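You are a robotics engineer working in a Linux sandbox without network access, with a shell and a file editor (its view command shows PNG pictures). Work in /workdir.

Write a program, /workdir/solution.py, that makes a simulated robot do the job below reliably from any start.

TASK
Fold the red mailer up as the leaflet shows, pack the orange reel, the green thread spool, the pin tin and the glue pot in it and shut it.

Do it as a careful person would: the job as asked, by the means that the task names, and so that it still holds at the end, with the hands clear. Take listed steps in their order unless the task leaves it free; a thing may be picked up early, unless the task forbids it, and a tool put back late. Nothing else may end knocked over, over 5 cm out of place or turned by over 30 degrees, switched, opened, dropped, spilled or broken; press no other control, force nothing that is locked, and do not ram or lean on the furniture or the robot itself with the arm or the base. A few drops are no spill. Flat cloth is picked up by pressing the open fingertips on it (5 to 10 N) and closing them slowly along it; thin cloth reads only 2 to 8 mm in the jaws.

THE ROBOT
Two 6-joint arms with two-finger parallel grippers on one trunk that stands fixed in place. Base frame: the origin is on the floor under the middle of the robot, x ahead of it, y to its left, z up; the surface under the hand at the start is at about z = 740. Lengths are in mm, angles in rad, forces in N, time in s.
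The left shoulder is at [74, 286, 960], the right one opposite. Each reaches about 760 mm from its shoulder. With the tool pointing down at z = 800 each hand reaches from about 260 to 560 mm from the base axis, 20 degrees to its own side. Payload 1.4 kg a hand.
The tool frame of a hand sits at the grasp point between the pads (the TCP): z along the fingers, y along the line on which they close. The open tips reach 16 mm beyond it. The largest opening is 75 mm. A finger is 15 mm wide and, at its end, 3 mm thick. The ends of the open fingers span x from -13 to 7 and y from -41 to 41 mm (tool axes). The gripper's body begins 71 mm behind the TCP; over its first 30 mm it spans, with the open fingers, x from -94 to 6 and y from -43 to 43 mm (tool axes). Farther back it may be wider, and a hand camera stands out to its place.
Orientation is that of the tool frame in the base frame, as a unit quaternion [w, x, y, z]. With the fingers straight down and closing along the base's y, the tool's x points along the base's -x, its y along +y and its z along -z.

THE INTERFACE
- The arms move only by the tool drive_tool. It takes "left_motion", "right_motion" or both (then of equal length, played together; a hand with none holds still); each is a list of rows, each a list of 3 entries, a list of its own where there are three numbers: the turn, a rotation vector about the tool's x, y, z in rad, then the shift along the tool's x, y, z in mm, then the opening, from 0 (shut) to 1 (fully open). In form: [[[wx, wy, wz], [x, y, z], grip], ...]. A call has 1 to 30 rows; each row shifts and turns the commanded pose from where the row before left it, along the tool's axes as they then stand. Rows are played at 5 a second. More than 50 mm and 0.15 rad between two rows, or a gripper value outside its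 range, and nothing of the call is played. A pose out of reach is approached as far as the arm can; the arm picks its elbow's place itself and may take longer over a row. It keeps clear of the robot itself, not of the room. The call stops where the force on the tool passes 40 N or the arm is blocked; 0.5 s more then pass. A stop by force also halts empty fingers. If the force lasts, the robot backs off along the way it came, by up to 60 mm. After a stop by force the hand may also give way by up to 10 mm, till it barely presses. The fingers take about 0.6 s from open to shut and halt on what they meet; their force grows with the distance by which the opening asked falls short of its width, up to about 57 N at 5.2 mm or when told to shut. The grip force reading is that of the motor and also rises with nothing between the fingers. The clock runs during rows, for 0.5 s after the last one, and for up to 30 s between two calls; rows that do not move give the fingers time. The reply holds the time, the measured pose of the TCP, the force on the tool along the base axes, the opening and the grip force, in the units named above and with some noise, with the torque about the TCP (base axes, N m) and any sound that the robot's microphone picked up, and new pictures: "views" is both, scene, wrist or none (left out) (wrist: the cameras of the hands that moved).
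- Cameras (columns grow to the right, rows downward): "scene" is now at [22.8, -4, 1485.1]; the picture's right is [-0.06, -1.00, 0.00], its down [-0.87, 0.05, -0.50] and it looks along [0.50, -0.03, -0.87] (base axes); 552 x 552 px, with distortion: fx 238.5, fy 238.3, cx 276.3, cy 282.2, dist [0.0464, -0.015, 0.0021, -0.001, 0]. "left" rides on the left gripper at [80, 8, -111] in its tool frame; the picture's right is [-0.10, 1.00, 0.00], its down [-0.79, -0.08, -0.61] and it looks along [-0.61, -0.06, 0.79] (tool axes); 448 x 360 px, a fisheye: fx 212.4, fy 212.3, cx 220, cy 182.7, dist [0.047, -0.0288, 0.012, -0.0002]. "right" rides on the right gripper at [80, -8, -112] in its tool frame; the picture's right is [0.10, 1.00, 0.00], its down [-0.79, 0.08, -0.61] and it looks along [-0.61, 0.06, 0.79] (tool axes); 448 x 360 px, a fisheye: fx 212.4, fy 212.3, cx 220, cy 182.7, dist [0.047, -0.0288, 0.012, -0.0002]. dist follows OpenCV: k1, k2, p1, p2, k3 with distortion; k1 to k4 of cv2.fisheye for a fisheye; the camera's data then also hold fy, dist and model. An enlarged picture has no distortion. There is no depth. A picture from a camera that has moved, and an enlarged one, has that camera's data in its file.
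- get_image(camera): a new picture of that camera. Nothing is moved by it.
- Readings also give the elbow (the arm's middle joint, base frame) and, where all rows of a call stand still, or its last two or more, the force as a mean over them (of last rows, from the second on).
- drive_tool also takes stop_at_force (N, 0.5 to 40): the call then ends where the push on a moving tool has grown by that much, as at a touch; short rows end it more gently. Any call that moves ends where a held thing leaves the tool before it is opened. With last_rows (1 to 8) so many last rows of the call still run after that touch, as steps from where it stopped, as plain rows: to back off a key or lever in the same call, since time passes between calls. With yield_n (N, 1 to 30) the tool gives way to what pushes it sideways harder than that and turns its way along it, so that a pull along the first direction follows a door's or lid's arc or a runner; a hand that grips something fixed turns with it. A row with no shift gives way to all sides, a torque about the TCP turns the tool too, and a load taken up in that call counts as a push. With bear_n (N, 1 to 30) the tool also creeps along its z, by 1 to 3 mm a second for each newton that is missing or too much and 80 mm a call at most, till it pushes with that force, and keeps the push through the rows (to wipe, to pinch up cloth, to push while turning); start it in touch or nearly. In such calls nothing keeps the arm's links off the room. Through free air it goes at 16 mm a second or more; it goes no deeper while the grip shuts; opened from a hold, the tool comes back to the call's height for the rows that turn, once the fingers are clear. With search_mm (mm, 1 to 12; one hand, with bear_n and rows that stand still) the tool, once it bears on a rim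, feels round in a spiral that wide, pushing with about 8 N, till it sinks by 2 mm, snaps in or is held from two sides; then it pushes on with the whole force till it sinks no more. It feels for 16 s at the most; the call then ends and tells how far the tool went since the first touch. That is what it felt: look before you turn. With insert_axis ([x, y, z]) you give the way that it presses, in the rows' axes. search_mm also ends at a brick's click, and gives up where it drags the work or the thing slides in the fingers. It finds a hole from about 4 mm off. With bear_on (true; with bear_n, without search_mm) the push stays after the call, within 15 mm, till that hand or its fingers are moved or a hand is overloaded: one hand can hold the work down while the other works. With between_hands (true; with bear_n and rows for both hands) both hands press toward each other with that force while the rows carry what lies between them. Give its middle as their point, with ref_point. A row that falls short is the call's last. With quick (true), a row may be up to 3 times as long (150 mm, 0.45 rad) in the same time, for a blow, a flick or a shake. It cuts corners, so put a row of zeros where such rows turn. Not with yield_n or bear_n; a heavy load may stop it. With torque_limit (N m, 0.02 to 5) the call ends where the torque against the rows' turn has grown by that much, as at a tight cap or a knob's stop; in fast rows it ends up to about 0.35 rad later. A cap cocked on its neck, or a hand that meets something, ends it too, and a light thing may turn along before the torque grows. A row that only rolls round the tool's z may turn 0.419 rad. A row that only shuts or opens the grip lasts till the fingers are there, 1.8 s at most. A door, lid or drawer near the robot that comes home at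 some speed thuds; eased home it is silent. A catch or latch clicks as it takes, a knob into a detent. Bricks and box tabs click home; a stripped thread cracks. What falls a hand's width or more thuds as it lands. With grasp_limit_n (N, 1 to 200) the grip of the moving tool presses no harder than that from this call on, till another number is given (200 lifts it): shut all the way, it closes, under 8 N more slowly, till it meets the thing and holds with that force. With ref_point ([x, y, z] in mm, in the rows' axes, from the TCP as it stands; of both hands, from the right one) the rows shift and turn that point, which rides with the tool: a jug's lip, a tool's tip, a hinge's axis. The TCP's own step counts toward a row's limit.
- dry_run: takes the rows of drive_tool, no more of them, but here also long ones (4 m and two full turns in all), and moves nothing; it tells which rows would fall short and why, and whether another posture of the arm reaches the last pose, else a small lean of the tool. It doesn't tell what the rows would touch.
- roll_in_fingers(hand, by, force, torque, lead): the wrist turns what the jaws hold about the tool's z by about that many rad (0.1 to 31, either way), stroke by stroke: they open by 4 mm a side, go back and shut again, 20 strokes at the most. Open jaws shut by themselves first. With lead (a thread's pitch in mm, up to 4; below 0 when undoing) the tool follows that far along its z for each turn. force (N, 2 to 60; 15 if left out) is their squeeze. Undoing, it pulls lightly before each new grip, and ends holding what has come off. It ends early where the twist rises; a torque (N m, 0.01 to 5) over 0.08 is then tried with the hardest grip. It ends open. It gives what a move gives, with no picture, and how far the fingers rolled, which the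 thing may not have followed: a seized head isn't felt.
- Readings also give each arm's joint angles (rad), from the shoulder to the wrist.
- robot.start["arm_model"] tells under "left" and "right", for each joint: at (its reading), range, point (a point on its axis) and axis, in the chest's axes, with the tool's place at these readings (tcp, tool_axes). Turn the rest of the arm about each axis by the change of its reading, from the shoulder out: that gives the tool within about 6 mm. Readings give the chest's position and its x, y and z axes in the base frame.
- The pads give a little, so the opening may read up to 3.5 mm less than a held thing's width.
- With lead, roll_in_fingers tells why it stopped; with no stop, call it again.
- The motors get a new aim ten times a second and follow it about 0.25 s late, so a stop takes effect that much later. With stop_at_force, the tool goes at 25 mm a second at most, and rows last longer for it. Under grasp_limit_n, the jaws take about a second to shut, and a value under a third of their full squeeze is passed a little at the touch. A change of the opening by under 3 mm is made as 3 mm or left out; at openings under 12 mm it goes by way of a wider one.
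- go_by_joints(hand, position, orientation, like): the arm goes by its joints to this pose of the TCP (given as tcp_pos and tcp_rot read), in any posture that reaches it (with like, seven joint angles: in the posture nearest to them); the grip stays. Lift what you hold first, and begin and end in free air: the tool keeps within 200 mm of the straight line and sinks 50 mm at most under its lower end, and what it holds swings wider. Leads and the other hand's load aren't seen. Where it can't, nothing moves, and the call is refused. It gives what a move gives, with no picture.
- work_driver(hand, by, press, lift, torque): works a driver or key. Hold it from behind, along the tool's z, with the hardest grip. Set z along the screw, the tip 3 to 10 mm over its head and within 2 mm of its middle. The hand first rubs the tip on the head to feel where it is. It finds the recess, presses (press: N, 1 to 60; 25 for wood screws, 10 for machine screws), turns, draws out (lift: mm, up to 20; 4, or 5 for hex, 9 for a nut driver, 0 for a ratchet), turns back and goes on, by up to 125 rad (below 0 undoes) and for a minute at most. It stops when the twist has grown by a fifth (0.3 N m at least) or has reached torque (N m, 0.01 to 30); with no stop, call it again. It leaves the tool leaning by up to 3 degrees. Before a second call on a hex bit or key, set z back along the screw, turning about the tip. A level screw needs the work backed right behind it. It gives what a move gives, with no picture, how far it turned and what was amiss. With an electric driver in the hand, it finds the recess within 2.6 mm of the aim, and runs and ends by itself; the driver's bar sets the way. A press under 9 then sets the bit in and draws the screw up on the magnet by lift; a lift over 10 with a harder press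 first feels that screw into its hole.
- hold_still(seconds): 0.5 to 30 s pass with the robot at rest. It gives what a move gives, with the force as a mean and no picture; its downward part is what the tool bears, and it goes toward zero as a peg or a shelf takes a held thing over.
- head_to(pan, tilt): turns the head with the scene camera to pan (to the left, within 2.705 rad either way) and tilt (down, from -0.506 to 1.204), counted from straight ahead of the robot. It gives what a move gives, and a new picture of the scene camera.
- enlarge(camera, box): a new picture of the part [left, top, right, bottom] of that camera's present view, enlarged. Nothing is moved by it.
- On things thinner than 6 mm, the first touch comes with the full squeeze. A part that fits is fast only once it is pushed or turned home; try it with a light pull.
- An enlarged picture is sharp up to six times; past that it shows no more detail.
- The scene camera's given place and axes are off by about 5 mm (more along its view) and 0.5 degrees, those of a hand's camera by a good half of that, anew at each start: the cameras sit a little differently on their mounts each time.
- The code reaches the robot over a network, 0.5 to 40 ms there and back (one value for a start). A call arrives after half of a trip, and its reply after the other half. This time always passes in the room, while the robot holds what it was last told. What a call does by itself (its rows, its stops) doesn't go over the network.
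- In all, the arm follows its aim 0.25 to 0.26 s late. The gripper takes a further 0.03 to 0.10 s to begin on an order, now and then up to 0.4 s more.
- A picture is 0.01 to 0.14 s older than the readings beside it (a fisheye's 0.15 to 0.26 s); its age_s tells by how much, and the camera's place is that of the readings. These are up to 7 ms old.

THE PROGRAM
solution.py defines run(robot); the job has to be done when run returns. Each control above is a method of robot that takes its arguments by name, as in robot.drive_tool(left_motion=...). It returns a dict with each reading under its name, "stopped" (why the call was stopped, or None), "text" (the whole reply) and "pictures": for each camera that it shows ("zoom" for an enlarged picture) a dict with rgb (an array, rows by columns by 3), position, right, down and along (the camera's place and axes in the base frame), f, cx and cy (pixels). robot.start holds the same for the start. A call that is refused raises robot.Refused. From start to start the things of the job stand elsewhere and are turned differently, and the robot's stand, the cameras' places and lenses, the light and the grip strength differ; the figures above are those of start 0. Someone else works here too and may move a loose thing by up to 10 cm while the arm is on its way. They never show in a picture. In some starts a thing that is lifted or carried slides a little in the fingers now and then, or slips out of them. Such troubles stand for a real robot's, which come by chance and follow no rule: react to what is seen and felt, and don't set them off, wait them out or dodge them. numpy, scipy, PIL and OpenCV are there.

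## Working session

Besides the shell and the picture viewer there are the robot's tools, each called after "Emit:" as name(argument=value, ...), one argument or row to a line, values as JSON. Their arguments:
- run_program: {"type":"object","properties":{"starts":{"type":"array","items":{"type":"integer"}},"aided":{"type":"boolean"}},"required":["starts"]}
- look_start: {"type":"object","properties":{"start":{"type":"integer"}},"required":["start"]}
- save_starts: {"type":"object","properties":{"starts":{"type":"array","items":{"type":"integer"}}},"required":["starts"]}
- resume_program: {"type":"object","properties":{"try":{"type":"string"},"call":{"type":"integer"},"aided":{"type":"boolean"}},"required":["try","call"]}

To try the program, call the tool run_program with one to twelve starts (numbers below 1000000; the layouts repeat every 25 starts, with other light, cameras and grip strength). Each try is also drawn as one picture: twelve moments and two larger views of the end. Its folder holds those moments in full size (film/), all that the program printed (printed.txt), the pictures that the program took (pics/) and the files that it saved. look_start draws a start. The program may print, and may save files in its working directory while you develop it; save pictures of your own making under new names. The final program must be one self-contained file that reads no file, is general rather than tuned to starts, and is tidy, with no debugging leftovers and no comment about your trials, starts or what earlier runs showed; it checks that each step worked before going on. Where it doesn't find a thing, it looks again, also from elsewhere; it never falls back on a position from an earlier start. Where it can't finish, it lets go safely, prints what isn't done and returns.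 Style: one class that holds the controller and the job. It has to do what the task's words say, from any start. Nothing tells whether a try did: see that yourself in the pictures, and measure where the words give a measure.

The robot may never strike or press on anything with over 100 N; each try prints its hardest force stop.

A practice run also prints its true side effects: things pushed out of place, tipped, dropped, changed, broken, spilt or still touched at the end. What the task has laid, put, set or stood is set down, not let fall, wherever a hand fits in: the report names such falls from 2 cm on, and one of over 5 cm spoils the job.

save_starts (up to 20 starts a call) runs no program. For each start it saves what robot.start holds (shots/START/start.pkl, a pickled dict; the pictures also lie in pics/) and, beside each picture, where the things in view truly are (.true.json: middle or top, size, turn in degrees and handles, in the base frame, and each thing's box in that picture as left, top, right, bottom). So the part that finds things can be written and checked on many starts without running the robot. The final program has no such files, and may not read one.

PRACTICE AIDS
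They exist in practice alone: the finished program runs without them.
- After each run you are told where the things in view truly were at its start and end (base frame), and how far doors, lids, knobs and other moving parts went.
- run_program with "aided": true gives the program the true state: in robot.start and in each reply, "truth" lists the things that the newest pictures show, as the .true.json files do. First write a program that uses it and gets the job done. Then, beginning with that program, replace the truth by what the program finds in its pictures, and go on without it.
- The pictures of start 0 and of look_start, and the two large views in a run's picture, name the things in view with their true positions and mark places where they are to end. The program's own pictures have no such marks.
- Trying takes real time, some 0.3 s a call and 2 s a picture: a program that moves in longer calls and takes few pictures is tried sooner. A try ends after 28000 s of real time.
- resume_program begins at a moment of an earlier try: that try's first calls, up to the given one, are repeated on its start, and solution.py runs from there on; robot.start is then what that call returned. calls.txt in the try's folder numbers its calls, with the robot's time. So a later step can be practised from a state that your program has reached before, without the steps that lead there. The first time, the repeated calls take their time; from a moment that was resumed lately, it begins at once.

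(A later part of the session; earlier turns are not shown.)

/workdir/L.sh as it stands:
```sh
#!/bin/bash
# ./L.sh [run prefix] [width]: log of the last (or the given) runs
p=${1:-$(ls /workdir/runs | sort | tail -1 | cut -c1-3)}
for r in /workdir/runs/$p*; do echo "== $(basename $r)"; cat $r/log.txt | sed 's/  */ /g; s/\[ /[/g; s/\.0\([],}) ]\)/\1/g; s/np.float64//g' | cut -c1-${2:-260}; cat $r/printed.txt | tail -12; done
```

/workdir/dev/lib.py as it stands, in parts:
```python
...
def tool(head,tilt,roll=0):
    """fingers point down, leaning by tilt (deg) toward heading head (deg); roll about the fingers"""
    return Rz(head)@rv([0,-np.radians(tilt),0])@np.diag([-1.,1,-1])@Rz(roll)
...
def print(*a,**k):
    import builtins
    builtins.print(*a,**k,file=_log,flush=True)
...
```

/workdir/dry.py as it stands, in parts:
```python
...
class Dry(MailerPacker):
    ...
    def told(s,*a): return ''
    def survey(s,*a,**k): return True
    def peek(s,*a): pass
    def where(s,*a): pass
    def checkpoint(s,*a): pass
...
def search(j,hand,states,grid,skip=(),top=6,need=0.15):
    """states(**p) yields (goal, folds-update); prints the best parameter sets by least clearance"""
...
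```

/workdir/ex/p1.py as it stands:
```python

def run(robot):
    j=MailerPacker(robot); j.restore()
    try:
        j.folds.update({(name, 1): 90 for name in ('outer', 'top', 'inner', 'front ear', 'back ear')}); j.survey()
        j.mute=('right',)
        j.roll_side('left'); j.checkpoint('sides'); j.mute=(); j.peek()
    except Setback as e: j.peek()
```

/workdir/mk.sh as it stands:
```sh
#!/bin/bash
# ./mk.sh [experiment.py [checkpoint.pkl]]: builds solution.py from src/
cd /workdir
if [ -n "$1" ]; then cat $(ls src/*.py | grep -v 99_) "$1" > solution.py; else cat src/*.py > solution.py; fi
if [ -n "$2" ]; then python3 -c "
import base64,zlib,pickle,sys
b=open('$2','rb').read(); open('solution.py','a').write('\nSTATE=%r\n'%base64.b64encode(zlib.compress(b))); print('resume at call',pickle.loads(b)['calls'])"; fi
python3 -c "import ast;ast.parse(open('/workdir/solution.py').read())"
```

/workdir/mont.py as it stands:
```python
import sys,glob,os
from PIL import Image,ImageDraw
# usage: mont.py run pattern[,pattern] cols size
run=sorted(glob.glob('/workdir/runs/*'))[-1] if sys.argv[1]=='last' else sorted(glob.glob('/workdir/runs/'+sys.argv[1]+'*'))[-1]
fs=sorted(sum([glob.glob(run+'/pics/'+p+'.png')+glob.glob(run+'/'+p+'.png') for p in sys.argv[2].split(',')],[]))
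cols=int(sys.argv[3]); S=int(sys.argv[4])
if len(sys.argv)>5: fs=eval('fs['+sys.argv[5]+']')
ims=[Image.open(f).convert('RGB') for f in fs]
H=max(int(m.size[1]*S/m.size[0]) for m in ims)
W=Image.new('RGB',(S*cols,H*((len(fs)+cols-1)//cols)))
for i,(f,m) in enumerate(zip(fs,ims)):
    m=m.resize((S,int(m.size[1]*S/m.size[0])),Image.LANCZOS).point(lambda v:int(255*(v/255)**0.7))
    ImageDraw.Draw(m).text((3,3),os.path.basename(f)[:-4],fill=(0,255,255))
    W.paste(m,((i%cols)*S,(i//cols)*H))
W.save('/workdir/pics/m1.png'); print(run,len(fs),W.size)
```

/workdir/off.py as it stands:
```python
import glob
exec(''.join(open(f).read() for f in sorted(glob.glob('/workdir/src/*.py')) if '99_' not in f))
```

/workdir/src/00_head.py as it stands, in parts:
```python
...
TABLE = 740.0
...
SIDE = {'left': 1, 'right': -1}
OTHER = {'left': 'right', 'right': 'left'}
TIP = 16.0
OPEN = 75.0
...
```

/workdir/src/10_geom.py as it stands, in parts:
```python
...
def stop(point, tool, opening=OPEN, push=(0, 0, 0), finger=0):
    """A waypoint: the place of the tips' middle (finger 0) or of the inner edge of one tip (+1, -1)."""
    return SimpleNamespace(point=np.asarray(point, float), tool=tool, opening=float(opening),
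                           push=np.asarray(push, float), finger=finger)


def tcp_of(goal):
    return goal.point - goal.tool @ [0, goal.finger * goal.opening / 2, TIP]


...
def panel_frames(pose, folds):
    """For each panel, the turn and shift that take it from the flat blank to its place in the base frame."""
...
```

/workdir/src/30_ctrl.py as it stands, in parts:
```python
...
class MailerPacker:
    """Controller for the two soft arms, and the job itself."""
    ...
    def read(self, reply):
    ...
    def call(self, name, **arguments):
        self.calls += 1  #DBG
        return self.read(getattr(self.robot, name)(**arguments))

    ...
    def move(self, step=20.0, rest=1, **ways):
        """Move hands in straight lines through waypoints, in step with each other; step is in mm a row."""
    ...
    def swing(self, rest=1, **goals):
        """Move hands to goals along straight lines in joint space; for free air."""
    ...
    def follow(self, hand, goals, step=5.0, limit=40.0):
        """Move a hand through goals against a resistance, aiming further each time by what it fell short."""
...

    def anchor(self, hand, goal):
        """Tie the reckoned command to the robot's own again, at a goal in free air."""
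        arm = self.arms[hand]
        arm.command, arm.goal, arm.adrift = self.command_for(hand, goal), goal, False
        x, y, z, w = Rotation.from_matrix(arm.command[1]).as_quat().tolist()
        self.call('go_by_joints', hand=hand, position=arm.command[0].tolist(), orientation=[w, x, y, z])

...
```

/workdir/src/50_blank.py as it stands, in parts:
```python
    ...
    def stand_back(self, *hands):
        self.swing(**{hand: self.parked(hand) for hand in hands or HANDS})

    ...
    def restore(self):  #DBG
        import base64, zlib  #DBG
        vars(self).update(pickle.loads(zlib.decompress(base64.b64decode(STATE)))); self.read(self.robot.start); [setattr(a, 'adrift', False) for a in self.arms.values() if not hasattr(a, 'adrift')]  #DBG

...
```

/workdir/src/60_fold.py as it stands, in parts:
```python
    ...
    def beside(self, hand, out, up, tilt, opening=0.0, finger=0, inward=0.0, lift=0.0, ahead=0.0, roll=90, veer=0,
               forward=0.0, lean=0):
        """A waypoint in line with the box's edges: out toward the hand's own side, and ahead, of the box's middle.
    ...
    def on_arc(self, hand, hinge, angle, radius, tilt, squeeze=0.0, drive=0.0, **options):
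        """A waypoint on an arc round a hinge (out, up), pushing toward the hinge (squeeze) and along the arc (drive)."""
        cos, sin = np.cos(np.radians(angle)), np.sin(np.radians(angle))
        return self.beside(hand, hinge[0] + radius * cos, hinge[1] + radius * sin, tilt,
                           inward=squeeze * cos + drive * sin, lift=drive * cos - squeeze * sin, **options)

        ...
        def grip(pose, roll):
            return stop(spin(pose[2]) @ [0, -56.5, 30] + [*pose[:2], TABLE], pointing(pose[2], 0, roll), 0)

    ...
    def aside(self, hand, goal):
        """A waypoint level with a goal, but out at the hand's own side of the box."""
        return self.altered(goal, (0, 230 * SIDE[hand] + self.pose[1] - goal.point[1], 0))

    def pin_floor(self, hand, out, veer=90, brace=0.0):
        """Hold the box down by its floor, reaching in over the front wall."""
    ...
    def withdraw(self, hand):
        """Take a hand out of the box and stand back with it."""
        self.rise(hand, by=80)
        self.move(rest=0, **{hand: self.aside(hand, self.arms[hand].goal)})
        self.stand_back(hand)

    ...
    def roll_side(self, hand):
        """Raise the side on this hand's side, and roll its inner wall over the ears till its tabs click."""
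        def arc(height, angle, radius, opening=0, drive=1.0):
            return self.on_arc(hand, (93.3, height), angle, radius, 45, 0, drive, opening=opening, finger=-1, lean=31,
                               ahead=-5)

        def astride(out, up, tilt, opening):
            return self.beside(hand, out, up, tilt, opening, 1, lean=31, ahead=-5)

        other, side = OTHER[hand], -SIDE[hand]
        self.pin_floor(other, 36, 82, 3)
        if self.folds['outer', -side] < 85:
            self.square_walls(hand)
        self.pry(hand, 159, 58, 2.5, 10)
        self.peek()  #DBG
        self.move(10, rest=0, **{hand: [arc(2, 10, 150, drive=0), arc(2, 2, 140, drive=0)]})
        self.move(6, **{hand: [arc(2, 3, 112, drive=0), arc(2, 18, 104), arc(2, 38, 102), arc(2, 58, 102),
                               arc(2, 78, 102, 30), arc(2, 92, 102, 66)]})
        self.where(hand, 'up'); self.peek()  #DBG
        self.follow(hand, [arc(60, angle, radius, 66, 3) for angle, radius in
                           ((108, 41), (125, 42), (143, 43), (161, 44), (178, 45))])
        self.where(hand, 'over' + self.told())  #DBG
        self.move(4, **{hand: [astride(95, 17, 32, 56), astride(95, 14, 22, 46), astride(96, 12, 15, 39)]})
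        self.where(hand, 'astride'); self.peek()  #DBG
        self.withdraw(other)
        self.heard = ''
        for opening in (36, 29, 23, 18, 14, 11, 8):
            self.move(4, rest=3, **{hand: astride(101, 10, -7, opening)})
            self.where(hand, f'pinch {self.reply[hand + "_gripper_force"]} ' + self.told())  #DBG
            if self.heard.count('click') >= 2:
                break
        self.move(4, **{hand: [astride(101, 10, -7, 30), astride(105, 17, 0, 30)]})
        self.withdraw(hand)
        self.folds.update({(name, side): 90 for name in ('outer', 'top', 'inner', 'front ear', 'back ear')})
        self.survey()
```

View /workdir/pics/m1.png

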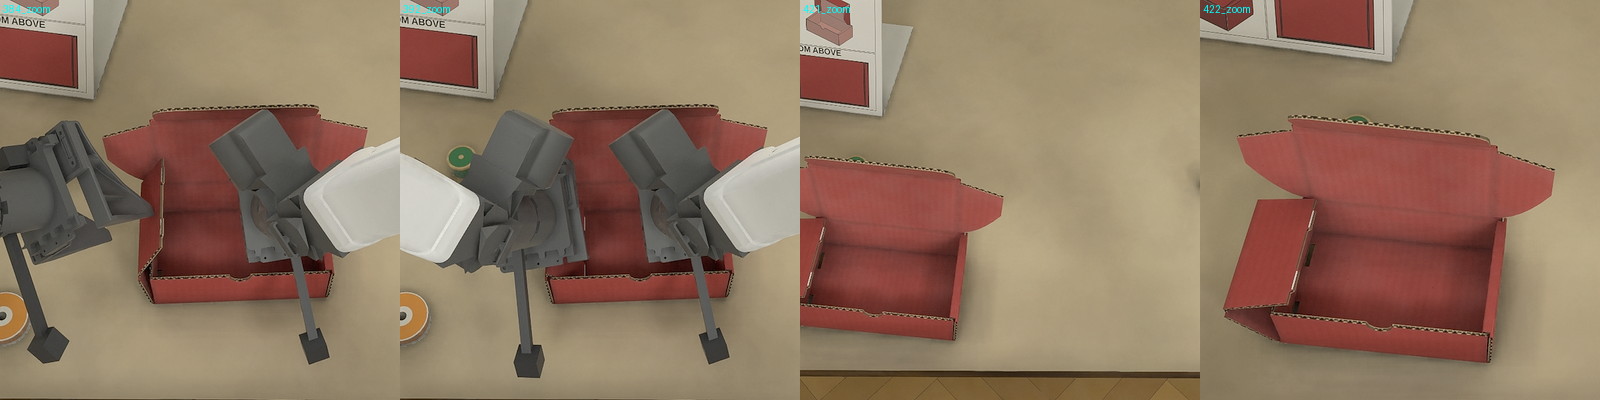

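```bash
cd /workdir; python3 - <<'E'
s=open('src/60_fold.py').read()
s=s.replace('''        def arc(height, angle, radius, opening=0, drive=1.0):
            return self.on_arc(hand, (93.3, height), angle, radius, 45, 0, drive, opening=opening, finger=-1, lean=31,
                               ahead=-5)
''','''        def arc(height, angle, radius, opening=0, drive=1.0, pull=0.0):
            return self.on_arc(hand, (93.3, height), angle, radius, 45, -pull, drive, opening=opening, finger=-1,
                               lean=31, ahead=-5)
''')
s=s.replace('''arc(2, 18, 104), arc(2, 38, 102), arc(2, 58, 102),
                               arc(2, 78, 102, 30), arc(2, 92, 102, 66)]})''','''arc(2, 18, 102), arc(2, 38, 96), arc(2, 58, 91),
                               arc(2, 78, 88, 30), arc(2, 92, 88, 66)]})''')
s=s.replace('''[arc(60, angle, radius, 66, 3) for angle, radius in
                           ((108, 41), (125, 42), (143, 43), (161, 44), (178, 45))])''','''[arc(60, angle, radius, 66, 3.5, 1.5) for angle, radius in
                           ((108, 32), (125, 35), (143, 39), (161, 43), (178, 46))])''')
open('src/60_fold.py','w').write(s)
E
sed -i "s/j.mute=('right',)/j.mute=('right','ear'); j.verbose=1/" ex/p1.py; ./mk.sh ex/p1.py runs/048_start24/ck_side1.pkl
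```

```text
resume at call 311
```

Emit:
resume_program(
  try="048_start24",
  call=311,
  aided=true,
)

```text
start 24: the program ran to its end; ended at 698 s after 53 calls; force stops 0; side effects: none; picture: runs/050_start24/film.png
truly, at the start (base frame, mm): red mailer middle [441.0, -41.0, 741.0], turned -75.0 degrees; orange reel middle [335.0, 239.0, 748.0], turned -17.0 degrees; red mailer inside top [445.0, -40.0, 743.0], turned -75.0 degrees; green thread spool middle [521.0, 208.0, 753.0], turned -32.0 degrees; pin tin middle [342.0, -353.0, 748.0], turned -68.0 degrees; glue pot middle [505.0, -315.0, 753.0], turned -179.0 degrees; red mailer left inner wall middle [391.0, 140.0, 741.0], turned to 0.0 degrees (shut 90.0, open 0.0); leaflet middle [750.0, 379.0, 873.0], turned -99.0 degrees; red mailer right front ear middle [390.0, -174.0, 741.0], turned to -0.0 degrees (shut 90.0, open 0.0); red mailer left wall top middle [400.0, 109.0, 741.0], turned to 0.0 degrees (shut 90.0, open 0.0); red mailer right inner wall middle [491.0, -223.0, 741.0], turned to 0.0 degrees (shut 90.0, open 0.0)
truly, at the end (base frame, mm): red mailer middle [411.0, -3.0, 741.0], turned -90.0 degrees; orange reel middle [326.0, 247.0, 748.0], turned -13.0 degrees; red mailer inside top [415.0, -3.0, 743.0], turned -90.0 degrees; green thread spool middle [519.0, 210.0, 753.0], turned -49.0 degrees; pin tin middle [342.0, -353.0, 748.0], turned -68.0 degrees; glue pot middle [503.0, -289.0, 753.0], turned -179.0 degrees
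truly, parts that move: red mailer left inner wall turns from 90 (shut) to 0 (open) degrees: 0 at the start, -0.1 to 110.7 on the way, 101.8 at the end; red mailer right front ear turns from 90 (shut) to 0 (open) degrees: -0 at the start, -0 to -0 on the way, -0 at the end; red mailer left wall top turns from 90 (shut) to 0 (open) degrees: 0 at the start, 0 to 98.8 on the way, 77.4 at the end; red mailer right inner wall turns from 90 (shut) to 0 (open) degrees: 0 at the start, 0 to 96.9 on the way, 96.8 at the end; red mailer right wall top turns from 90 (shut) to 0 (open) degrees: 82.4 at the start, 82.4 to 82.4 on the way, 82.4 at the end; red mailer right outer wall turns from 90 (shut) to 0 (open) degrees: 89.6 at the start, 89.6 to 89.6 on the way, 89.6 at the end; red mailer right lid wing turns from 90 (shut) to 0 (open) degrees: 0.2 at the start, 0.2 to 0.2 on the way, 0.2 at the end; red mailer front wall turns from 90 (shut) to 0 (open) degrees: 90.6 at the start, 90.3 to 90.6 on the way, 90.3 at the end
```

```bash
cd /workdir; ./L.sh "" 180 | tail -n +6
```

```text
#325 pry 33 55.6| true [408, 3] -87 t0 leiw=18 lewt=15 bw=89 frw=91 l [-205.7 0.7 32.2] e [2.7 0.7 3.9] F [-10.4 -0.7 -1.5] w 25.1
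#326 pry 50 53.6| true [408, 3] -87 t0 leiw=36 lewt=16 bw=89 frw=91 l [-193.3 1. 43.2] e [4.7 1. 1. ] F [-6.1 -0.3 0.2] w 24.8
#328 | true [408, 3] -87 t0 leiw=14 bw=89 frw=90 lewt=2
#331 up l [-88.4 -1.3 96.1] e [1.8 3.7 6.2] F [-4.5 -4.5 4.3] w 66.4
#332 | true [408, 3] -87 t0 lewt=8 leiw=22 leow=87 bw=89 frw=90
#333 follow [7.6 -0.4 8.2] lead [0. 0. 0.] | true [408, 3] -87 t0 lewt=11 leiw=25 leow=90 bw=89 frw=90
#334 follow [3.4 0.1 5. ] lead [-3.8 0.2 -4.1] | true [408, 3] -87 t0 lewt=15 leiw=32 leow=90 bw=89 frw=90
#335 follow [0.3 0.3 1.3] lead [-5.5 0.2 -6.6] | true [408, 3] -87 t0 lewt=29 leiw=37 leow=90 bw=89 frw=90
#336 follow [-3. -0.1 -5.5] lead [-5.6 -0. -7.2] | true [408, 3] -87 t0 lewt=53 leow=90 leiw=37 bw=89 frw=90
#337 follow [-4.2 -1.5 -6.5] lead [-4.1 0. -4.5] | true [408, 3] -87 t0 leow=90 lewt=71 leiw=35 bw=89 frw=90
#337 over| true [408, 3] -87 t0 leow=90 lewt=71 leiw=35 bw=89 frw=90 l [-51.6 -6.5 55.2] e [-0.1 -1.5 -2. ] F [-3.4 -2.3 6.9] w 66.4
#338 astride l [-95.1 -4.7 15.2] e [0.9 0.3 3.2] F [-4.7 -5.6 4.3] w 38.7
#339 | true [408, 3] -87 t0 leiw=46 leow=90 lewt=99 bw=89 frw=90
#344 pinch 1.1 | true [411, -1] -88 t0 leiw=59 leow=90 lewt=99 frw=90 bw=89 l [-94.3 -0.3 13.4] e [6.7 4.7 3.4] F [-4.3 -3.1 4.1] w 35.4
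#345 pinch 1.8 | true [411, -4] -89 t0 leiw=79 leow=90 lewt=86 frw=90 bw=89 l [-92.1 0.4 12.7] e [8.9 5.4 2.7] F [5.1 2.1 -1.7] w 28.3 dq [9 28 -21 -1 12 21]
#346 pinch 3.3 | true [411, -6] -90 t0 leiw=94 leow=90 lewt=75 frw=90 bw=89 l [-88.9 2.7 15.4] e [12.1 7.7 5.4] F [3.8 2.4 -2. ] w 21.1 dq [6 21 -20 -11 1 18]
#347 !! stopped in row 2 (left hand): the held thing left the tool; the commanded pose is now the measured one
#349 pinch 4.4 | true [411, -8] -90 t0 leiw=103 leow=90 lewt=70 frw=90 bw=89 l [-85.5 3.8 16.5] e [15.5 8.8 6.5] F [1.8 -0.2 4.9] w 17 dq [9 -30 -23 -59 -38 23]
#350 !! stopped in row 2 (left hand): the held thing left the tool; the commanded pose is now the measured one
#352 pinch 4.4 | true [410, -6] -89 t0 leow=90 leiw=109 lewt=69 frw=90 bw=89 l [-88. 1.4 15.7] e [13. 6.4 5.7] F [-1.6 -3.3 5.8] w 12.6 dq [10 -33 -14 -58 -33 25]
#353 !! stopped in row 3 (left hand): the held thing left the tool; the commanded pose is now the measured one
#355 pinch 4.1 | true [410, -4] -89 t0 leow=90 leiw=108 lewt=72 frw=90 bw=89 l [-90.5 2.2 15.7] e [10.5 7.2 5.7] F [2.1 0.2 3.6] w 11.5 dq [11 -30 -17 -54 -22 21]
#356 pinch 15.8 | true [411, -4] -89 t1 leow=90 leiw=109 lewt=71 frw=90 bw=89 l [-89.3 2. 16.8] e [11.7 7. 6.8] F [4.9 3.7 -0.3] w 9.8 dq [9 15 -14 -16 -35 24]
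#363 survey [410.8 -3.1 -89.6] {} 149 0.65 | true [411, -3] -90 t0 
#363 == checkpoint sides
#364 | true [411, -3] -90 t0 
```

```bash
cd /workdir; cat > t.py <<'E'
exec(open('dry.py').read())
j=Dry([410,0,-90],front=91,back=89,flap=28,ear=88,outer=90,top=90,inner=90)
def st(tilt,veer,roll,ahead):
    yield j.beside('right',87,63,tilt,roll=roll,veer=veer,ahead=ahead),{}
search(j,'right',st,dict(tilt=(0,10,15,20),veer=(90,),roll=(90,-90),ahead=(0,)),skip=[('finger',(n,1)) for n in ('top','outer','inner','front ear','back ear')],top=8)
E
python3 t.py
```

```text
(18.8, 0.91, 'wrist/flap@0', {'tilt': 20, 'veer': 90, 'roll': -90, 'ahead': 0})
(9.6, 0.94, 'wrist/flap@0', {'tilt': 15, 'veer': 90, 'roll': -90, 'ahead': 0})
(3.7, 0.83, 'wrist/flap@0', {'tilt': 10, 'veer': 90, 'roll': -90, 'ahead': 0})
(0.0, 0.59, 'wrist/flap@0', {'tilt': 0, 'veer': 90, 'roll': -90, 'ahead': 0})
```

```bash
cd /workdir; python3 - <<'E'
s=open('src/60_fold.py').read()
i=s.index("        self.heard = ''\n")
s=s[:i]+'''        self.heard = ''
        self.move(4, **{hand: astride(104, 10, -7, 36)})
        for opening in (29, 23, 18, 14, 11):
            self.grip(hand, opening)
            self.where(hand, f'pinch {self.reply[hand + "_gripper_force"]} ' + self.told())  #DBG
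            if self.heard.count('click') >= 2:
                break
        self.grip(hand, 34)
        self.withdraw(hand)
        self.folds.update({(name, side): 90 for name in ('outer', 'top', 'inner', 'front ear', 'back ear')})
        self.survey()
        self.press_side(hand)

    def press_side(self, hand):
        """Press a side's inner wall down till its tabs are home."""
        def goal(up, press=0):
            return self.beside(hand, 85, up, 20, lift=-press, roll=-90, veer=90)

        self.swing(rest=0, **{hand: self.aside(hand, goal(120))})
        self.move(rest=0, **{hand: [goal(120), goal(75)]})
        self.follow(hand, [goal(72), goal(70)])
        for press in (4, 10, 15, 20, 25, 30):
            self.move(4, **{hand: goal(62, press)})
            self.where(hand, f'press {press}' + self.told())  #DBG
        self.withdraw(hand)
        self.survey()
'''
open('src/60_fold.py','w').write(s)
s=open('src/30_ctrl.py').read()
s=s.replace('''    def anchor(self''','''    def grip(self, hand, opening, **options):
        """Open or close the jaws while the arm stands still."""
        arm = self.arms[hand]
        arm.goal = stop(tcp_of(arm.goal) + TIP * arm.goal.tool[:, 2], arm.goal.tool, opening, arm.goal.push)
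        self.heard += self.call('drive_tool', **{hand + '_motion': [[[0.0] * 3, [0.0] * 3, opening / OPEN]] * 2},
                                **options)['text']

    def anchor(self''')
open('src/30_ctrl.py','w').write(s)
E
cat > ex/p1.py <<'E'

def run(robot):
    j=MailerPacker(robot); j.restore()
    try:
        j.mute=('ear',); j.survey(); j.press_side('left'); j.press_side('right'); j.checkpoint('sides');  j.peek()
    except Setback as e: j.peek()
E
./mk.sh ex/p1.py runs/050_start24/ck_sides.pkl
```

```text
resume at call 363
```

Emit:
resume_program(
  try="050_start24",
  call=363,
  aided=true,
)

```text
start 24: the program ran to its end; ended at 764 s after 34 calls; force stops 0; side effects: none; picture: runs/051_start24/film.png
truly, at the start (base frame, mm): red mailer middle [441.0, -41.0, 741.0], turned -75.0 degrees; orange reel middle [335.0, 239.0, 748.0], turned -17.0 degrees; red mailer inside top [445.0, -40.0, 743.0], turned -75.0 degrees; green thread spool middle [521.0, 208.0, 753.0], turned -32.0 degrees; pin tin middle [342.0, -353.0, 748.0], turned -68.0 degrees; glue pot middle [505.0, -315.0, 753.0], turned -179.0 degrees; red mailer left inner wall middle [391.0, 140.0, 741.0], turned to 0.0 degrees (shut 90.0, open 0.0); leaflet middle [750.0, 379.0, 873.0], turned -99.0 degrees; red mailer right front ear middle [390.0, -174.0, 741.0], turned to -0.0 degrees (shut 90.0, open 0.0); red mailer left wall top middle [400.0, 109.0, 741.0], turned to 0.0 degrees (shut 90.0, open 0.0); red mailer right inner wall middle [491.0, -223.0, 741.0], turned to 0.0 degrees (shut 90.0, open 0.0)
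truly, at the end (base frame, mm): red mailer middle [410.0, -2.0, 741.0], turned -90.0 degrees; orange reel middle [326.0, 247.0, 748.0], turned -13.0 degrees; red mailer inside top [414.0, -2.0, 743.0], turned -90.0 degrees; green thread spool middle [519.0, 210.0, 753.0], turned -49.0 degrees; pin tin middle [342.0, -353.0, 748.0], turned -68.0 degrees; glue pot middle [503.0, -289.0, 753.0], turned -179.0 degrees
truly, parts that move: red mailer left inner wall turns from 90 (shut) to 0 (open) degrees: 0 at the start, -0.1 to 110.7 on the way, 86.4 at the end; red mailer right front ear turns from 90 (shut) to 0 (open) degrees: -0 at the start, -0 to -0 on the way, -0 at the end; red mailer left wall top turns from 90 (shut) to 0 (open) degrees: 0 at the start, 0 to 98.8 on the way, 92.9 at the end; red mailer right inner wall turns from 90 (shut) to 0 (open) degrees: 0 at the start, 0 to 96.9 on the way, 87.3 at the end; red mailer right wall top turns from 90 (shut) to 0 (open) degrees: 82.4 at the start, 82.4 to 92.5 on the way, 92 at the end; red mailer right outer wall turns from 90 (shut) to 0 (open) degrees: 89.6 at the start, 89.5 to 89.6 on the way, 89.5 at the end; red mailer right lid wing turns from 90 (shut) to 0 (open) degrees: 0.2 at the start, 0.2 to 0.2 on the way, 0.2 at the end; red mailer front wall turns from 90 (shut) to 0 (open) degrees: 90.6 at the start, 90.3 to 90.6 on the way, 90.3 at the end
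```

```bash
cd /workdir; ./L.sh "" 180; python3 mont.py last '*_zoom' 2 700 '-2:'
```

```text
== 051_start24
#364 survey [410.7 -2.9 -89.6] {} 174 0.75 | true [411, -3] -90 t0 
#367 follow [0.9 0. 0.1] lead [0. 0. 0.] | true [411, -3] -90 t0 lewt=77 leiw=102 leow=90 frw=90 bw=89 tfl=28
#368 follow [1. 0.2 0.3] lead [-0.4 -0. -0.1] | true [411, -3] -90 t0 lewt=77 leiw=102 leow=90 frw=90 bw=89 tfl=28
#369 !! heard: click, click
#369 press 4| true [411, -3] -90 t0 lewt=81 leiw=99 leow=90 frw=90 bw=89 tfl=28 l [-85.1 -2.2 64.1] e [-0.1 -2.2 2.1] F [-0.7 0.5 8.2] w 0.0
#370 press 10| true [411, -3] -90 t0 lewt=86 leiw=95 leow=90 frw=90 bw=89 tfl=28 l [-85.6 -3.5 62. ] e [-0.6 -3.5 0. ] F [0.7 1. 13.5] w 0.0
#371 press 15| true [411, -3] -90 t0 lewt=89 leiw=91 leow=90 frw=90 bw=89 tfl=28 l [-86.5 -3.8 61.1] e [-1.5 -3.8 -0.9] F [0.8 0.2 17.6] w 0.0
#372 press 20| true [411, -3] -90 t0 lewt=92 leiw=89 leow=90 frw=90 bw=89 tfl=28 l [-87.7 -5.2 59.6] e [-2.7 -5.2 -2.4] F [-0.2 0.2 22. ] w 0.0
#373 press 25| true [411, -3] -90 t0 lewt=93 leiw=88 leow=90 frw=90 bw=89 tfl=28 l [-90.3 -6.9 56.8] e [-5.3 -6.9 -5.2] F [1.2 -0. 25.3] w 0 dq [-1 -129 -79 -65 166 -50]
#374 press 30| true [411, -3] -90 t0 lewt=94 leiw=86 leow=90 frw=90 bw=89 tfl=28 l [-91.1 -7.8 54.7] e [-6.1 -7.8 -7.3] F [1.9 1.5 29.2] w 0 dq [-1 -145 -89 -77 189 -55]
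#379 survey [410.1 -1.6 -89.4] {} 149 0.64 | true [410, -1] -89 t0 
#383 follow [0.6 0.3 0.9] lead [0. 0. 0.] | true [410, -1] -89 t0 rwt=82 riw=97 row=90 frw=90 bw=89 tfl=28 lewt=93 leiw=86
#384 follow [-0.4 0.2 0.9] lead [-0.3 -0.1 -0.4] | true [410, -1] -89 t0 rwt=82 riw=97 row=90 frw=90 bw=89 tfl=28 lewt=93 leiw=86
#385 press 4| true [410, -1] -89 t0 rwt=82 riw=97 row=90 frw=90 bw=89 tfl=28 lewt=93 leiw=86 r [89. -3.8 63.2] e [4. -3.8 1.2] F [2.2 -2.3 9.2] w 0.0
#386 press 10| true [410, -1] -89 t0 rwt=85 riw=94 row=90 frw=90 bw=89 tfl=28 lewt=93 leiw=86 r [88.8 -4.3 62.2] e [3.8 -4.3 0.2] F [0.3 0.3 13.5] w 0.0
#387 press 15| true [410, -1] -89 t0 rwt=90 riw=90 row=90 frw=90 bw=89 tfl=28 lewt=93 leiw=86 r [89.5 -4.6 61. ] e [4.5 -4.6 -1. ] F [0.1 -0.9 18.4] w 0.0
#388 press 20| true [410, -1] -89 t0 rwt=92 riw=89 row=90 frw=90 bw=89 tfl=28 lewt=93 leiw=86 r [90.8 -6.2 59.6] e [5.8 -6.2 -2.4] F [0.7 -0.7 22.3] w 0.0
#389 press 25| true [410, -1] -89 t0 rwt=92 riw=88 row=90 frw=90 bw=89 tfl=28 lewt=93 leiw=86 r [93. -9.2 56.2] e [8. -9.2 -5.8] F [-0.4 0.9 26.1] w 0 dq [-2 -129 -81 -59 167 -49]
#390 press 30| true [410, -1] -89 t0 rwt=92 riw=88 row=90 frw=90 bw=89 tfl=28 lewt=93 leiw=86 r [93.7 -10. 54.3] e [8.7 -10. -7.7] F [-0.4 0.3 28.8] w 0 dq [-2 -145 -93 -73 192 -54
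#396 survey [409.8 -1.9 -89.7] {} 151 0.7 | true [410, -2] -90 t0 
#396 == checkpoint sides
#397 | true [410, -2] -90 t0 
/workdir/runs/051_start24 2 (1400, 700)
```

View /workdir/pics/m1.png

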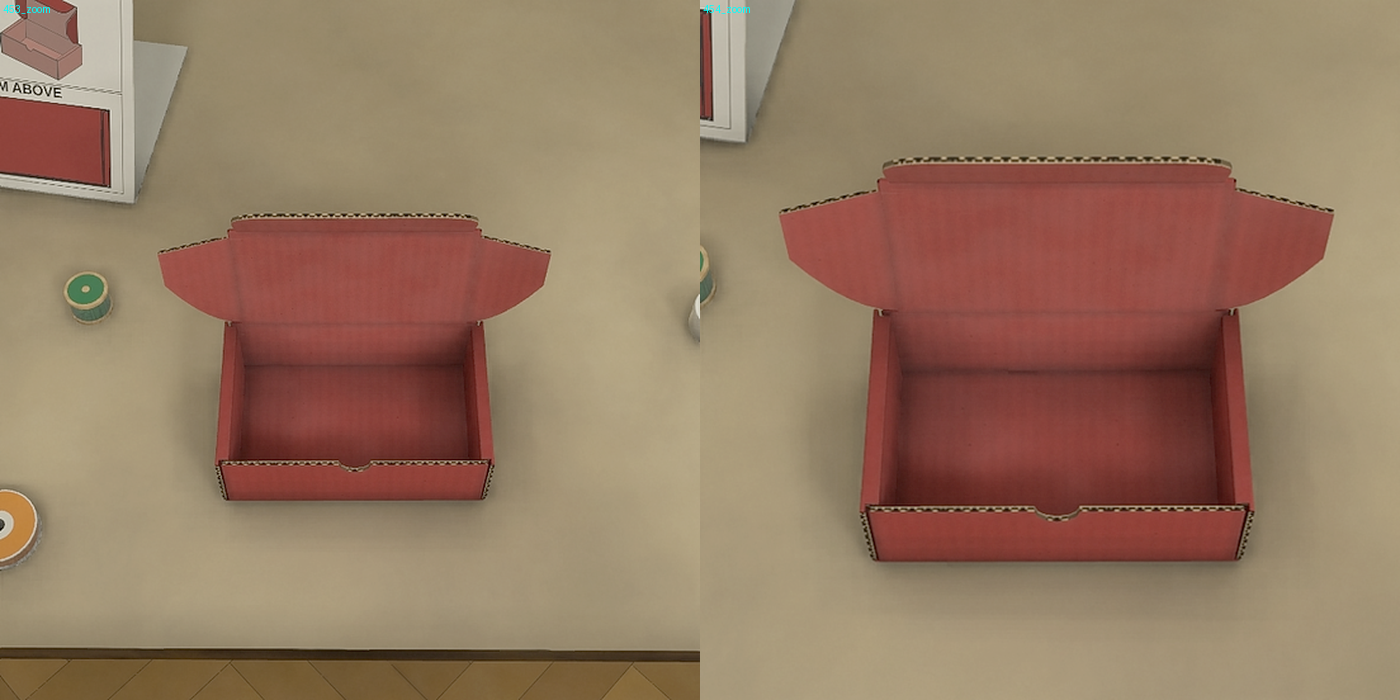

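```bash
cd /workdir; python3 - <<'E'
s=open('src/60_fold.py').read()
s=s.replace("for press in (4, 10, 15, 20, 25, 30):","for press in (4, 10, 16):")
s+='''
    def turn_wing(self, hand):
        """Sweep the lid's wing on this hand's side forward, well past square."""
        def goal(angle, radius, drive=0.0):
            cos, sin = np.cos(np.radians(angle)), np.sin(np.radians(angle))
            return self.beside(hand, 82 + radius * cos, 100, 45, inward=drive * sin, forward=-drive * cos,
                               ahead=58 - radius * sin, veer=np.clip(angle, 0, 48))

        other = OTHER[hand]
        self.pin_floor(other, 30)
        self.swing(rest=0, **{hand: goal(-18, 120)})
        self.move(15, rest=0, **{hand: [goal(-40, 60), goal(-50, 40)]})
        self.follow(hand, [goal(angle, 33, np.clip(angle / 15 + 1.5, 0, 2.5))
                           for angle in (-22, 0, 22, 44, 66, 88, 108, 126, 140, 148)])
        self.where(hand, 'wing'); self.peek()  #DBG
        self.folds['wing', -SIDE[hand]] = 82
        self.move(8, rest=0, **{hand: [goal(115, 33), goal(80, 35), goal(45, 45), goal(25, 130)]})
        self.stand_back(hand)
        self.where(hand, 'left' + self.told())  #DBG
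        self.withdraw(other)
        self.survey({('wing', -SIDE[hand]): 30, 'lid': 10, 'flap': 15})
'''
open('src/60_fold.py','w').write(s)
E
cat > t.py <<'E'
exec(open('dry.py').read())
j=Dry([410,0,-90],front=91,back=89,flap=28,ear=88,outer=90,top=90,inner=90); j.limit=14
j.skip=('floor',('wing',1))
j.turn_wing('right'); j.skip=('floor',('wing',-1)); j.turn_wing('left')
E
python3 t.py
cat > ex/p1.py <<'E'

def run(robot):
    j=MailerPacker(robot); j.restore()
    try:
        j.mute=('ear','wall'); j.survey({'lid':10,'flap':20}); j.verbose=1; j.turn_wing('right'); j.verbose=0; j.turn_wing('left'); j.checkpoint('wings');  j.peek()
    except Setback as e: j.peek()
E
./mk.sh ex/p1.py runs/051_start24/ck_sides.pkl
```

```text
pin_floor 958 move  {l.wrist/flap: 4}
pin_floor 959 move  {l.wrist/flap: 4}
pin_floor 960 move  {l.wrist/flap: 5}
turn_wing 1077 move  {arms: 24}
turn_wing 1077 move  {r.finger/lid: 10, arms: 23}
withdraw 966 move  {l.wrist/flap: 4}
pin_floor 958 move  {r.body/wing+: 10, r.wrist/flap: 4}
pin_floor 959 move  {r.body/wing+: 10, r.wrist/flap: 4}
pin_floor 960 move  {r.body/wing+: 10, r.wrist/flap: 5}
turn_wing 1077 move  {arms: 24}
turn_wing 1077 move  {l.finger/lid: 10, arms: 23}
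withdraw 966 move  {r.body/wing+: 10, r.wrist/flap: 4}
withdraw 966 move  {r.body/wing+: 12}
resume at call 396
```

Emit:
resume_program(
  try="051_start24",
  call=396,
  aided=true,
)

```text
start 24: the program ran to its end; ended at 868 s after 54 calls; force stops 0; side effects: none; picture: runs/052_start24/film.png
truly, at the start (base frame, mm): red mailer middle [441.0, -41.0, 741.0], turned -75.0 degrees; orange reel middle [335.0, 239.0, 748.0], turned -17.0 degrees; red mailer inside top [445.0, -40.0, 743.0], turned -75.0 degrees; green thread spool middle [521.0, 208.0, 753.0], turned -32.0 degrees; pin tin middle [342.0, -353.0, 748.0], turned -68.0 degrees; glue pot middle [505.0, -315.0, 753.0], turned -179.0 degrees; red mailer left inner wall middle [391.0, 140.0, 741.0], turned to 0.0 degrees (shut 90.0, open 0.0); leaflet middle [750.0, 379.0, 873.0], turned -99.0 degrees; red mailer right front ear middle [390.0, -174.0, 741.0], turned to -0.0 degrees (shut 90.0, open 0.0); red mailer left wall top middle [400.0, 109.0, 741.0], turned to 0.0 degrees (shut 90.0, open 0.0); red mailer right inner wall middle [491.0, -223.0, 741.0], turned to 0.0 degrees (shut 90.0, open 0.0)
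truly, at the end (base frame, mm): red mailer middle [410.0, -2.0, 741.0], turned -90.0 degrees; orange reel middle [326.0, 247.0, 748.0], turned -13.0 degrees; red mailer inside top [414.0, -2.0, 743.0], turned -90.0 degrees; green thread spool middle [519.0, 210.0, 753.0], turned -49.0 degrees; pin tin middle [342.0, -353.0, 748.0], turned -68.0 degrees; glue pot middle [503.0, -289.0, 753.0], turned -179.0 degrees
truly, parts that move: red mailer left inner wall turns from 90 (shut) to 0 (open) degrees: 0 at the start, 0 to 101.8 on the way, 86.5 at the end; red mailer right front ear turns from 90 (shut) to 0 (open) degrees: -0 at the start, -0 to 89.5 on the way, 89.5 at the end; red mailer left wall top turns from 90 (shut) to 0 (open) degrees: 0 at the start, 0 to 93.9 on the way, 92.8 at the end; red mailer right inner wall turns from 90 (shut) to 0 (open) degrees: 0 at the start, 0 to 96.8 on the way, 87.3 at the end; red mailer left lid wing turns from 90 (shut) to 0 (open) degrees: 0.1 at the start, 0.1 to 149.7 on the way, 149.7 at the end; red mailer left outer wall turns from 90 (shut) to 0 (open) degrees: 89.7 at the start, 89.5 to 89.7 on the way, 89.5 at the end; red mailer lid turns from 90 (shut) to 0 (open) degrees: -0.1 at the start, -4.8 to 3.2 on the way, -1.6 at the end; red mailer tuck flap turns from 90 (shut) to 0 (open) degrees: 28.5 at the start, 23.4 to 28.5 on the way, 23.4 at the end
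```

```bash
cd /workdir; ./L.sh "" 180; python3 mont.py last '*_zoom' 4 400 '1:'
```

```text
== 052_start24
#397 survey [410.2 -2. -89.7] {'lid': 2, 'flap': 30} 195 0.74 | true [410, -2] -90 t0 
#402 hold l [-35.1 3. 2.4] e [-5.1 -7. -0.6] F [-0.4 -2. 25.6] w 0.0
#403 survey [410.2 -2.3 -89.8] {} 165 0.8 | true [410, -2] -90 t0 
#406 follow [-0.3 -2.5 -3. ] lead [0. 0. 0.] | true [410, -2] -90 t0 
#407 follow [-0.3 -0.9 -1.4] lead [0.2 1.2 1.5] | true [410, -2] -90 t0 rliw=6 li=3
#408 follow [2.7 -0.4 0.5] lead [0.3 1.7 2.2] | true [410, -2] -90 t0 rliw=23 li=3
#409 follow [2. 1.8 0.1] lead [-1. 1.9 2. ] | true [410, -2] -90 t0 rliw=45 li=3
#410 follow [2. 4.7 1.8] lead [-2. 1. 1.9] | true [410, -2] -90 t0 rliw=67 li=3
#411 follow [-2.4 -0.3 -0.3] lead [-3. -1.4 1. ] | true [410, -2] -90 t0 rliw=104 li=2
#412 follow [-4.6 1.7 8.1] lead [-1.8 -1.2 1.2] | true [410, -2] -90 t0 rliw=123 li=-2
#413 follow [-1.5 -0.7 1.6] lead [0.5 -2.1 -2.9] | true [410, -2] -90 t0 rliw=132 li=-3
#414 follow [0.8 1.8 2.8] lead [1.2 -1.7 -3.7] | true [410, -2] -90 t0 rliw=139 li=-4
#415 follow [2.5 2.2 0.8] lead [0.8 -2.6 -5.1] | true [410, -2] -90 t0 rliw=145 li=-5
#415 wing r [56.5 42.7 100.8] e [1.6 4.7 5.8] F [4.5 -6.9 1. ] w 0.0
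#416 | true [410, -2] -90 t0 rliw=145 li=-5
#418 left| true [410, -2] -90 t0 li=-2 r [516.9 -122.4 188.8] e [-0.3 -0.1 -1.2] F [0.4 0.9 -2.8] w 74.6
#423 survey [410.6 -2. -89.6] {('wing', 1): 81, 'lid': 1, 'flap': 27} 192 0.76 | true [410, -2] -90 t0 
#428 hold r [35.5 4.3 0.9] e [5.5 -5.7 -2.1] F [-0. -2.5 25. ] w 0.0
#429 survey [410.4 -1.7 -89.6] {} 172 0.82 | true [410, -2] -90 t0 li=-2 rliw=77
#441 wing l [-55.2 43.5 102.7] e [-2.4 5.5 6.1] F [-4.6 -8. 2.3] w 0.0
#442 | true [410, -2] -90 t0 leliw=150 li=-4
#444 left| true [410, -2] -90 t0 li=-2 rliw=77 l [-525.7 -116.6 191.6] e [-3.2 0.3 1.6] F [0.9 -0. -3.6] w 74.9
#449 survey [410.8 -2.5 -89.6] {('wing', -1): 82, 'lid': 2, 'flap': 22} 157 0.74 | true [410, -2] -90 t0 
#449 == checkpoint wings
#450 | true [410, -2] -90 t0 
/workdir/runs/052_start24 8 (1600, 800)
```

View /workdir/pics/m1.png

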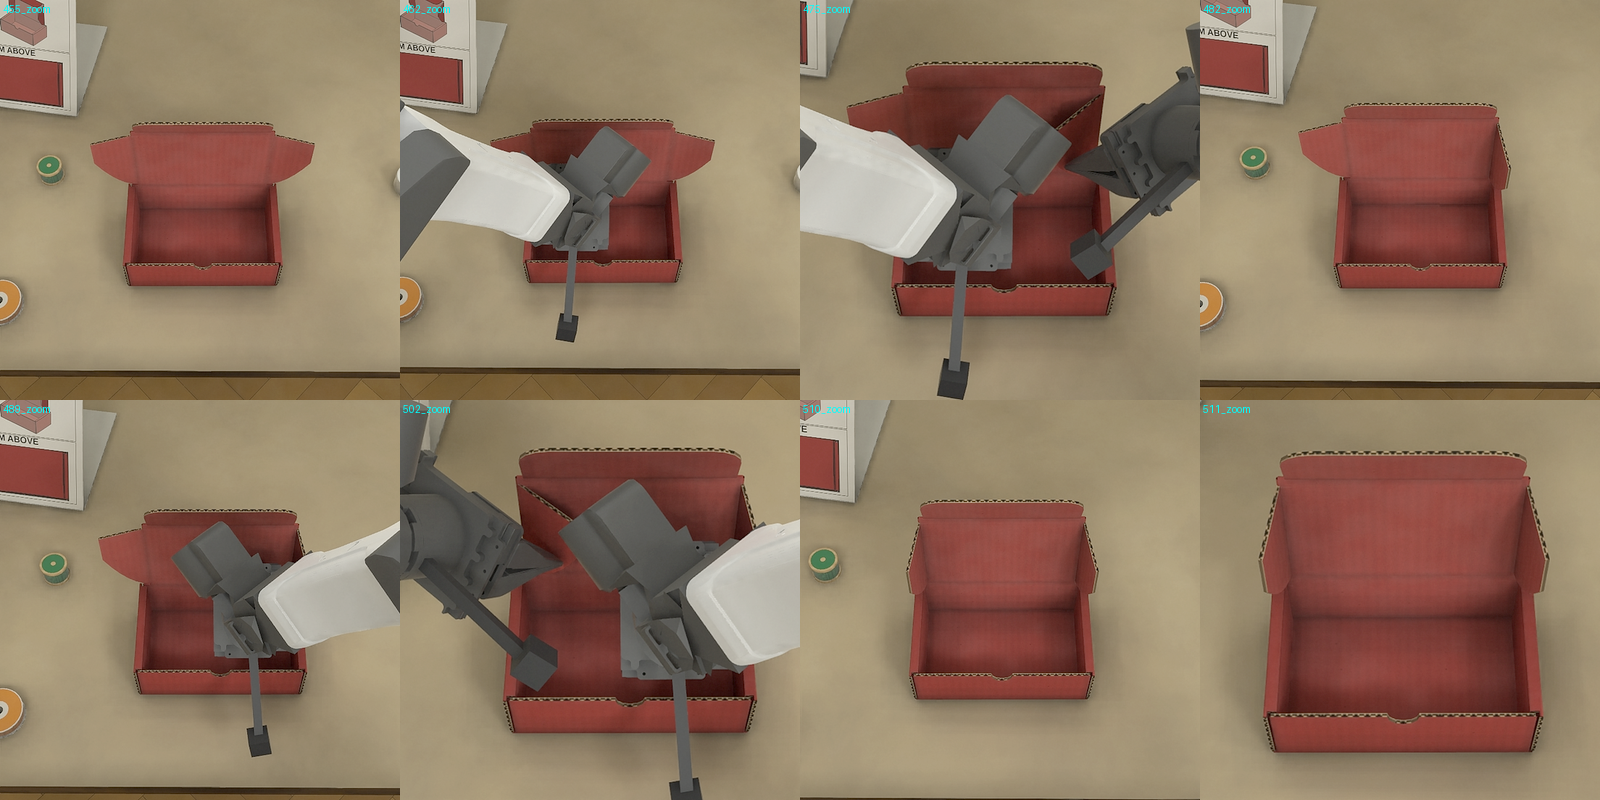

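```bash
cd /workdir; cat > t.py <<'E'
exec(open('dry.py').read())
j=Dry([410,0,-90],front=91,back=89,flap=24,ear=88,outer=90,top=90,inner=90,wing=78)
def pt(lid,flap,r):
    ax,o=panel_frames([0,0,0],{**j.folds,'lid':lid,'flap':flap})['flap']; return (ax@[0,225.2+r,0]+o-[0,0,TABLE])[1:]
for a in ((0,24,52.8),(0,60,52.8),(0,90,34),(5,110,34),(30,110,34),(60,110,34),(66,108,34),(66,108,52.8),(72,104,34)): print(a,pt(*a))
sk=[('finger','flap')]
print('edge')
def st(tilt,veer,roll,out):
    for f in (24,60):
        y,z=pt(0,f,52.8); yield j.beside('right',out,z+3,tilt,roll=roll,veer=veer,ahead=y+18),{'flap':f}
    y,z=pt(0,90,34); yield j.beside('right',out,z+3,tilt,roll=roll,veer=veer,ahead=y),{'flap':90}
search(j,'right',st,dict(tilt=(60,66),veer=(30,45,60,75,90),roll=(90,-90),out=(0,)),skip=sk,top=10,need=0.0)
print('swing')
def st(tilt,veer,roll,out):
    for l in (10,40,62,70):
        y,z=pt(l,108,34); yield j.beside('right',out,z,tilt,roll=roll,veer=veer,ahead=y-3),{'flap':108,'lid':l}
search(j,'right',st,dict(tilt=(30,45,60),veer=(45,60,75,90),roll=(90,),out=(0,)),skip=sk+[('finger','front')],top=12,need=0.0)
print('stop')
def st(tilt,veer,roll,out,lean):
    for l in (0,62):
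        yield j.beside('left',out,40,tilt,roll=roll,veer=veer,ahead=66,lean=lean),{'lid':l}
search(j,'left',st,dict(tilt=(45,57),veer=(0,-10,-20),roll=(90,),out=(0,25),lean=(0,)),skip=[('finger','back')],top=12,need=0.0)
E
python3 t.py
```

```text
(0, 24, 52.8) [ 40.2 219.4]
(0, 60, 52.8) [ 15.  198.7]
(0, 90, 34) [ 25.5 172.3]
(5, 110, 34) [ 18.2 157.5]
(30, 110, 34) [-18.9 131.8]
(60, 110, 34) [-44.2  84. ]
(66, 108, 34) [-47.2  73.5]
(66, 108, 52.8) [-49.5  54.8]
(72, 104, 34) [-50.4  62.7]
edge
(57.7, 0.03, 'finger/lid@2', {'tilt': 66, 'veer': 90, 'roll': 90, 'out': 0})
(57.7, 0.64, 'finger/lid@2', {'tilt': 66, 'veer': 90, 'roll': -90, 'out': 0})
(56.8, 0.7, 'finger/lid@2', {'tilt': 60, 'veer': 90, 'roll': -90, 'out': 0})
(55.4, 0.78, 'finger/lid@2', {'tilt': 66, 'veer': 75, 'roll': -90, 'out': 0})
(54.6, 0.82, 'finger/lid@2', {'tilt': 60, 'veer': 75, 'roll': -90, 'out': 0})
(51.9, 0.61, 'finger/lid@2', {'tilt': 66, 'veer': 60, 'roll': -90, 'out': 0})
(51.5, 0.63, 'finger/lid@2', {'tilt': 60, 'veer': 60, 'roll': -90, 'out': 0})
(51.5, 0.27, 'finger/lid@2', {'tilt': 66, 'veer': 75, 'roll': 90, 'out': 0})
(50.8, 0.23, 'finger/lid@2', {'tilt': 60, 'veer': 75, 'roll': 90, 'out': 0})
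(45.6, 0.44, 'body/flap@0', {'tilt': 60, 'veer': 45, 'roll': -90, 'out': 0})
swing
(21.1, 0.1, 'finger/lid@3', {'tilt': 60, 'veer': 75, 'roll': 90, 'out': 0})
(13.7, 0.02, 'finger/lid@3', {'tilt': 45, 'veer': 75, 'roll': 90, 'out': 0})
(13.2, 0.19, 'finger/lid@3', {'tilt': 60, 'veer': 60, 'roll': 90, 'out': 0})
(5.9, 0.0, 'finger/lid@3', {'tilt': 30, 'veer': 75, 'roll': 90, 'out': 0})
(5.4, 0.28, 'finger/lid@3', {'tilt': 45, 'veer': 60, 'roll': 90, 'out': 0})
(0.7, 0.31, 'finger/lid@3', {'tilt': 30, 'veer': 60, 'roll': 90, 'out': 0})
(0.0, 0.36, 'finger/lid@2', {'tilt': 30, 'veer': 45, 'roll': 90, 'out': 0})
(0.0, 0.27, 'finger/lid@2', {'tilt': 45, 'veer': 45, 'roll': 90, 'out': 0})
(0.0, 0.2, 'finger/lid@3', {'tilt': 60, 'veer': 45, 'roll': 90, 'out': 0})
stop
(3.2, 0.51, 'finger/lid@0', {'tilt': 57, 'veer': -10, 'roll': 90, 'out': 0, 'lean': 0})
(3.2, 0.54, 'finger/lid@0', {'tilt': 57, 'veer': -10, 'roll': 90, 'out': 25, 'lean': 0})
(2.3, 0.49, 'finger/lid@0', {'tilt': 45, 'veer': -10, 'roll': 90, 'out': 25, 'lean': 0})
(0.6, 0.42, 'cam/wing-@0', {'tilt': 45, 'veer': -10, 'roll': 90, 'out': 0, 'lean': 0})
(0.0, 0.81, 'finger/lid@0', {'tilt': 45, 'veer': 0, 'roll': 90, 'out': 0, 'lean': 0})
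(0.0, 0.8, 'finger/lid@0', {'tilt': 45, 'veer': 0, 'roll': 90, 'out': 25, 'lean': 0})
(0.0, 0.61, 'finger/lid@0', {'tilt': 57, 'veer': 0, 'roll': 90, 'out': 0, 'lean': 0})
(0.0, 0.59, 'finger/lid@0', {'tilt': 57, 'veer': 0, 'roll': 90, 'out': 25, 'lean': 0})
```

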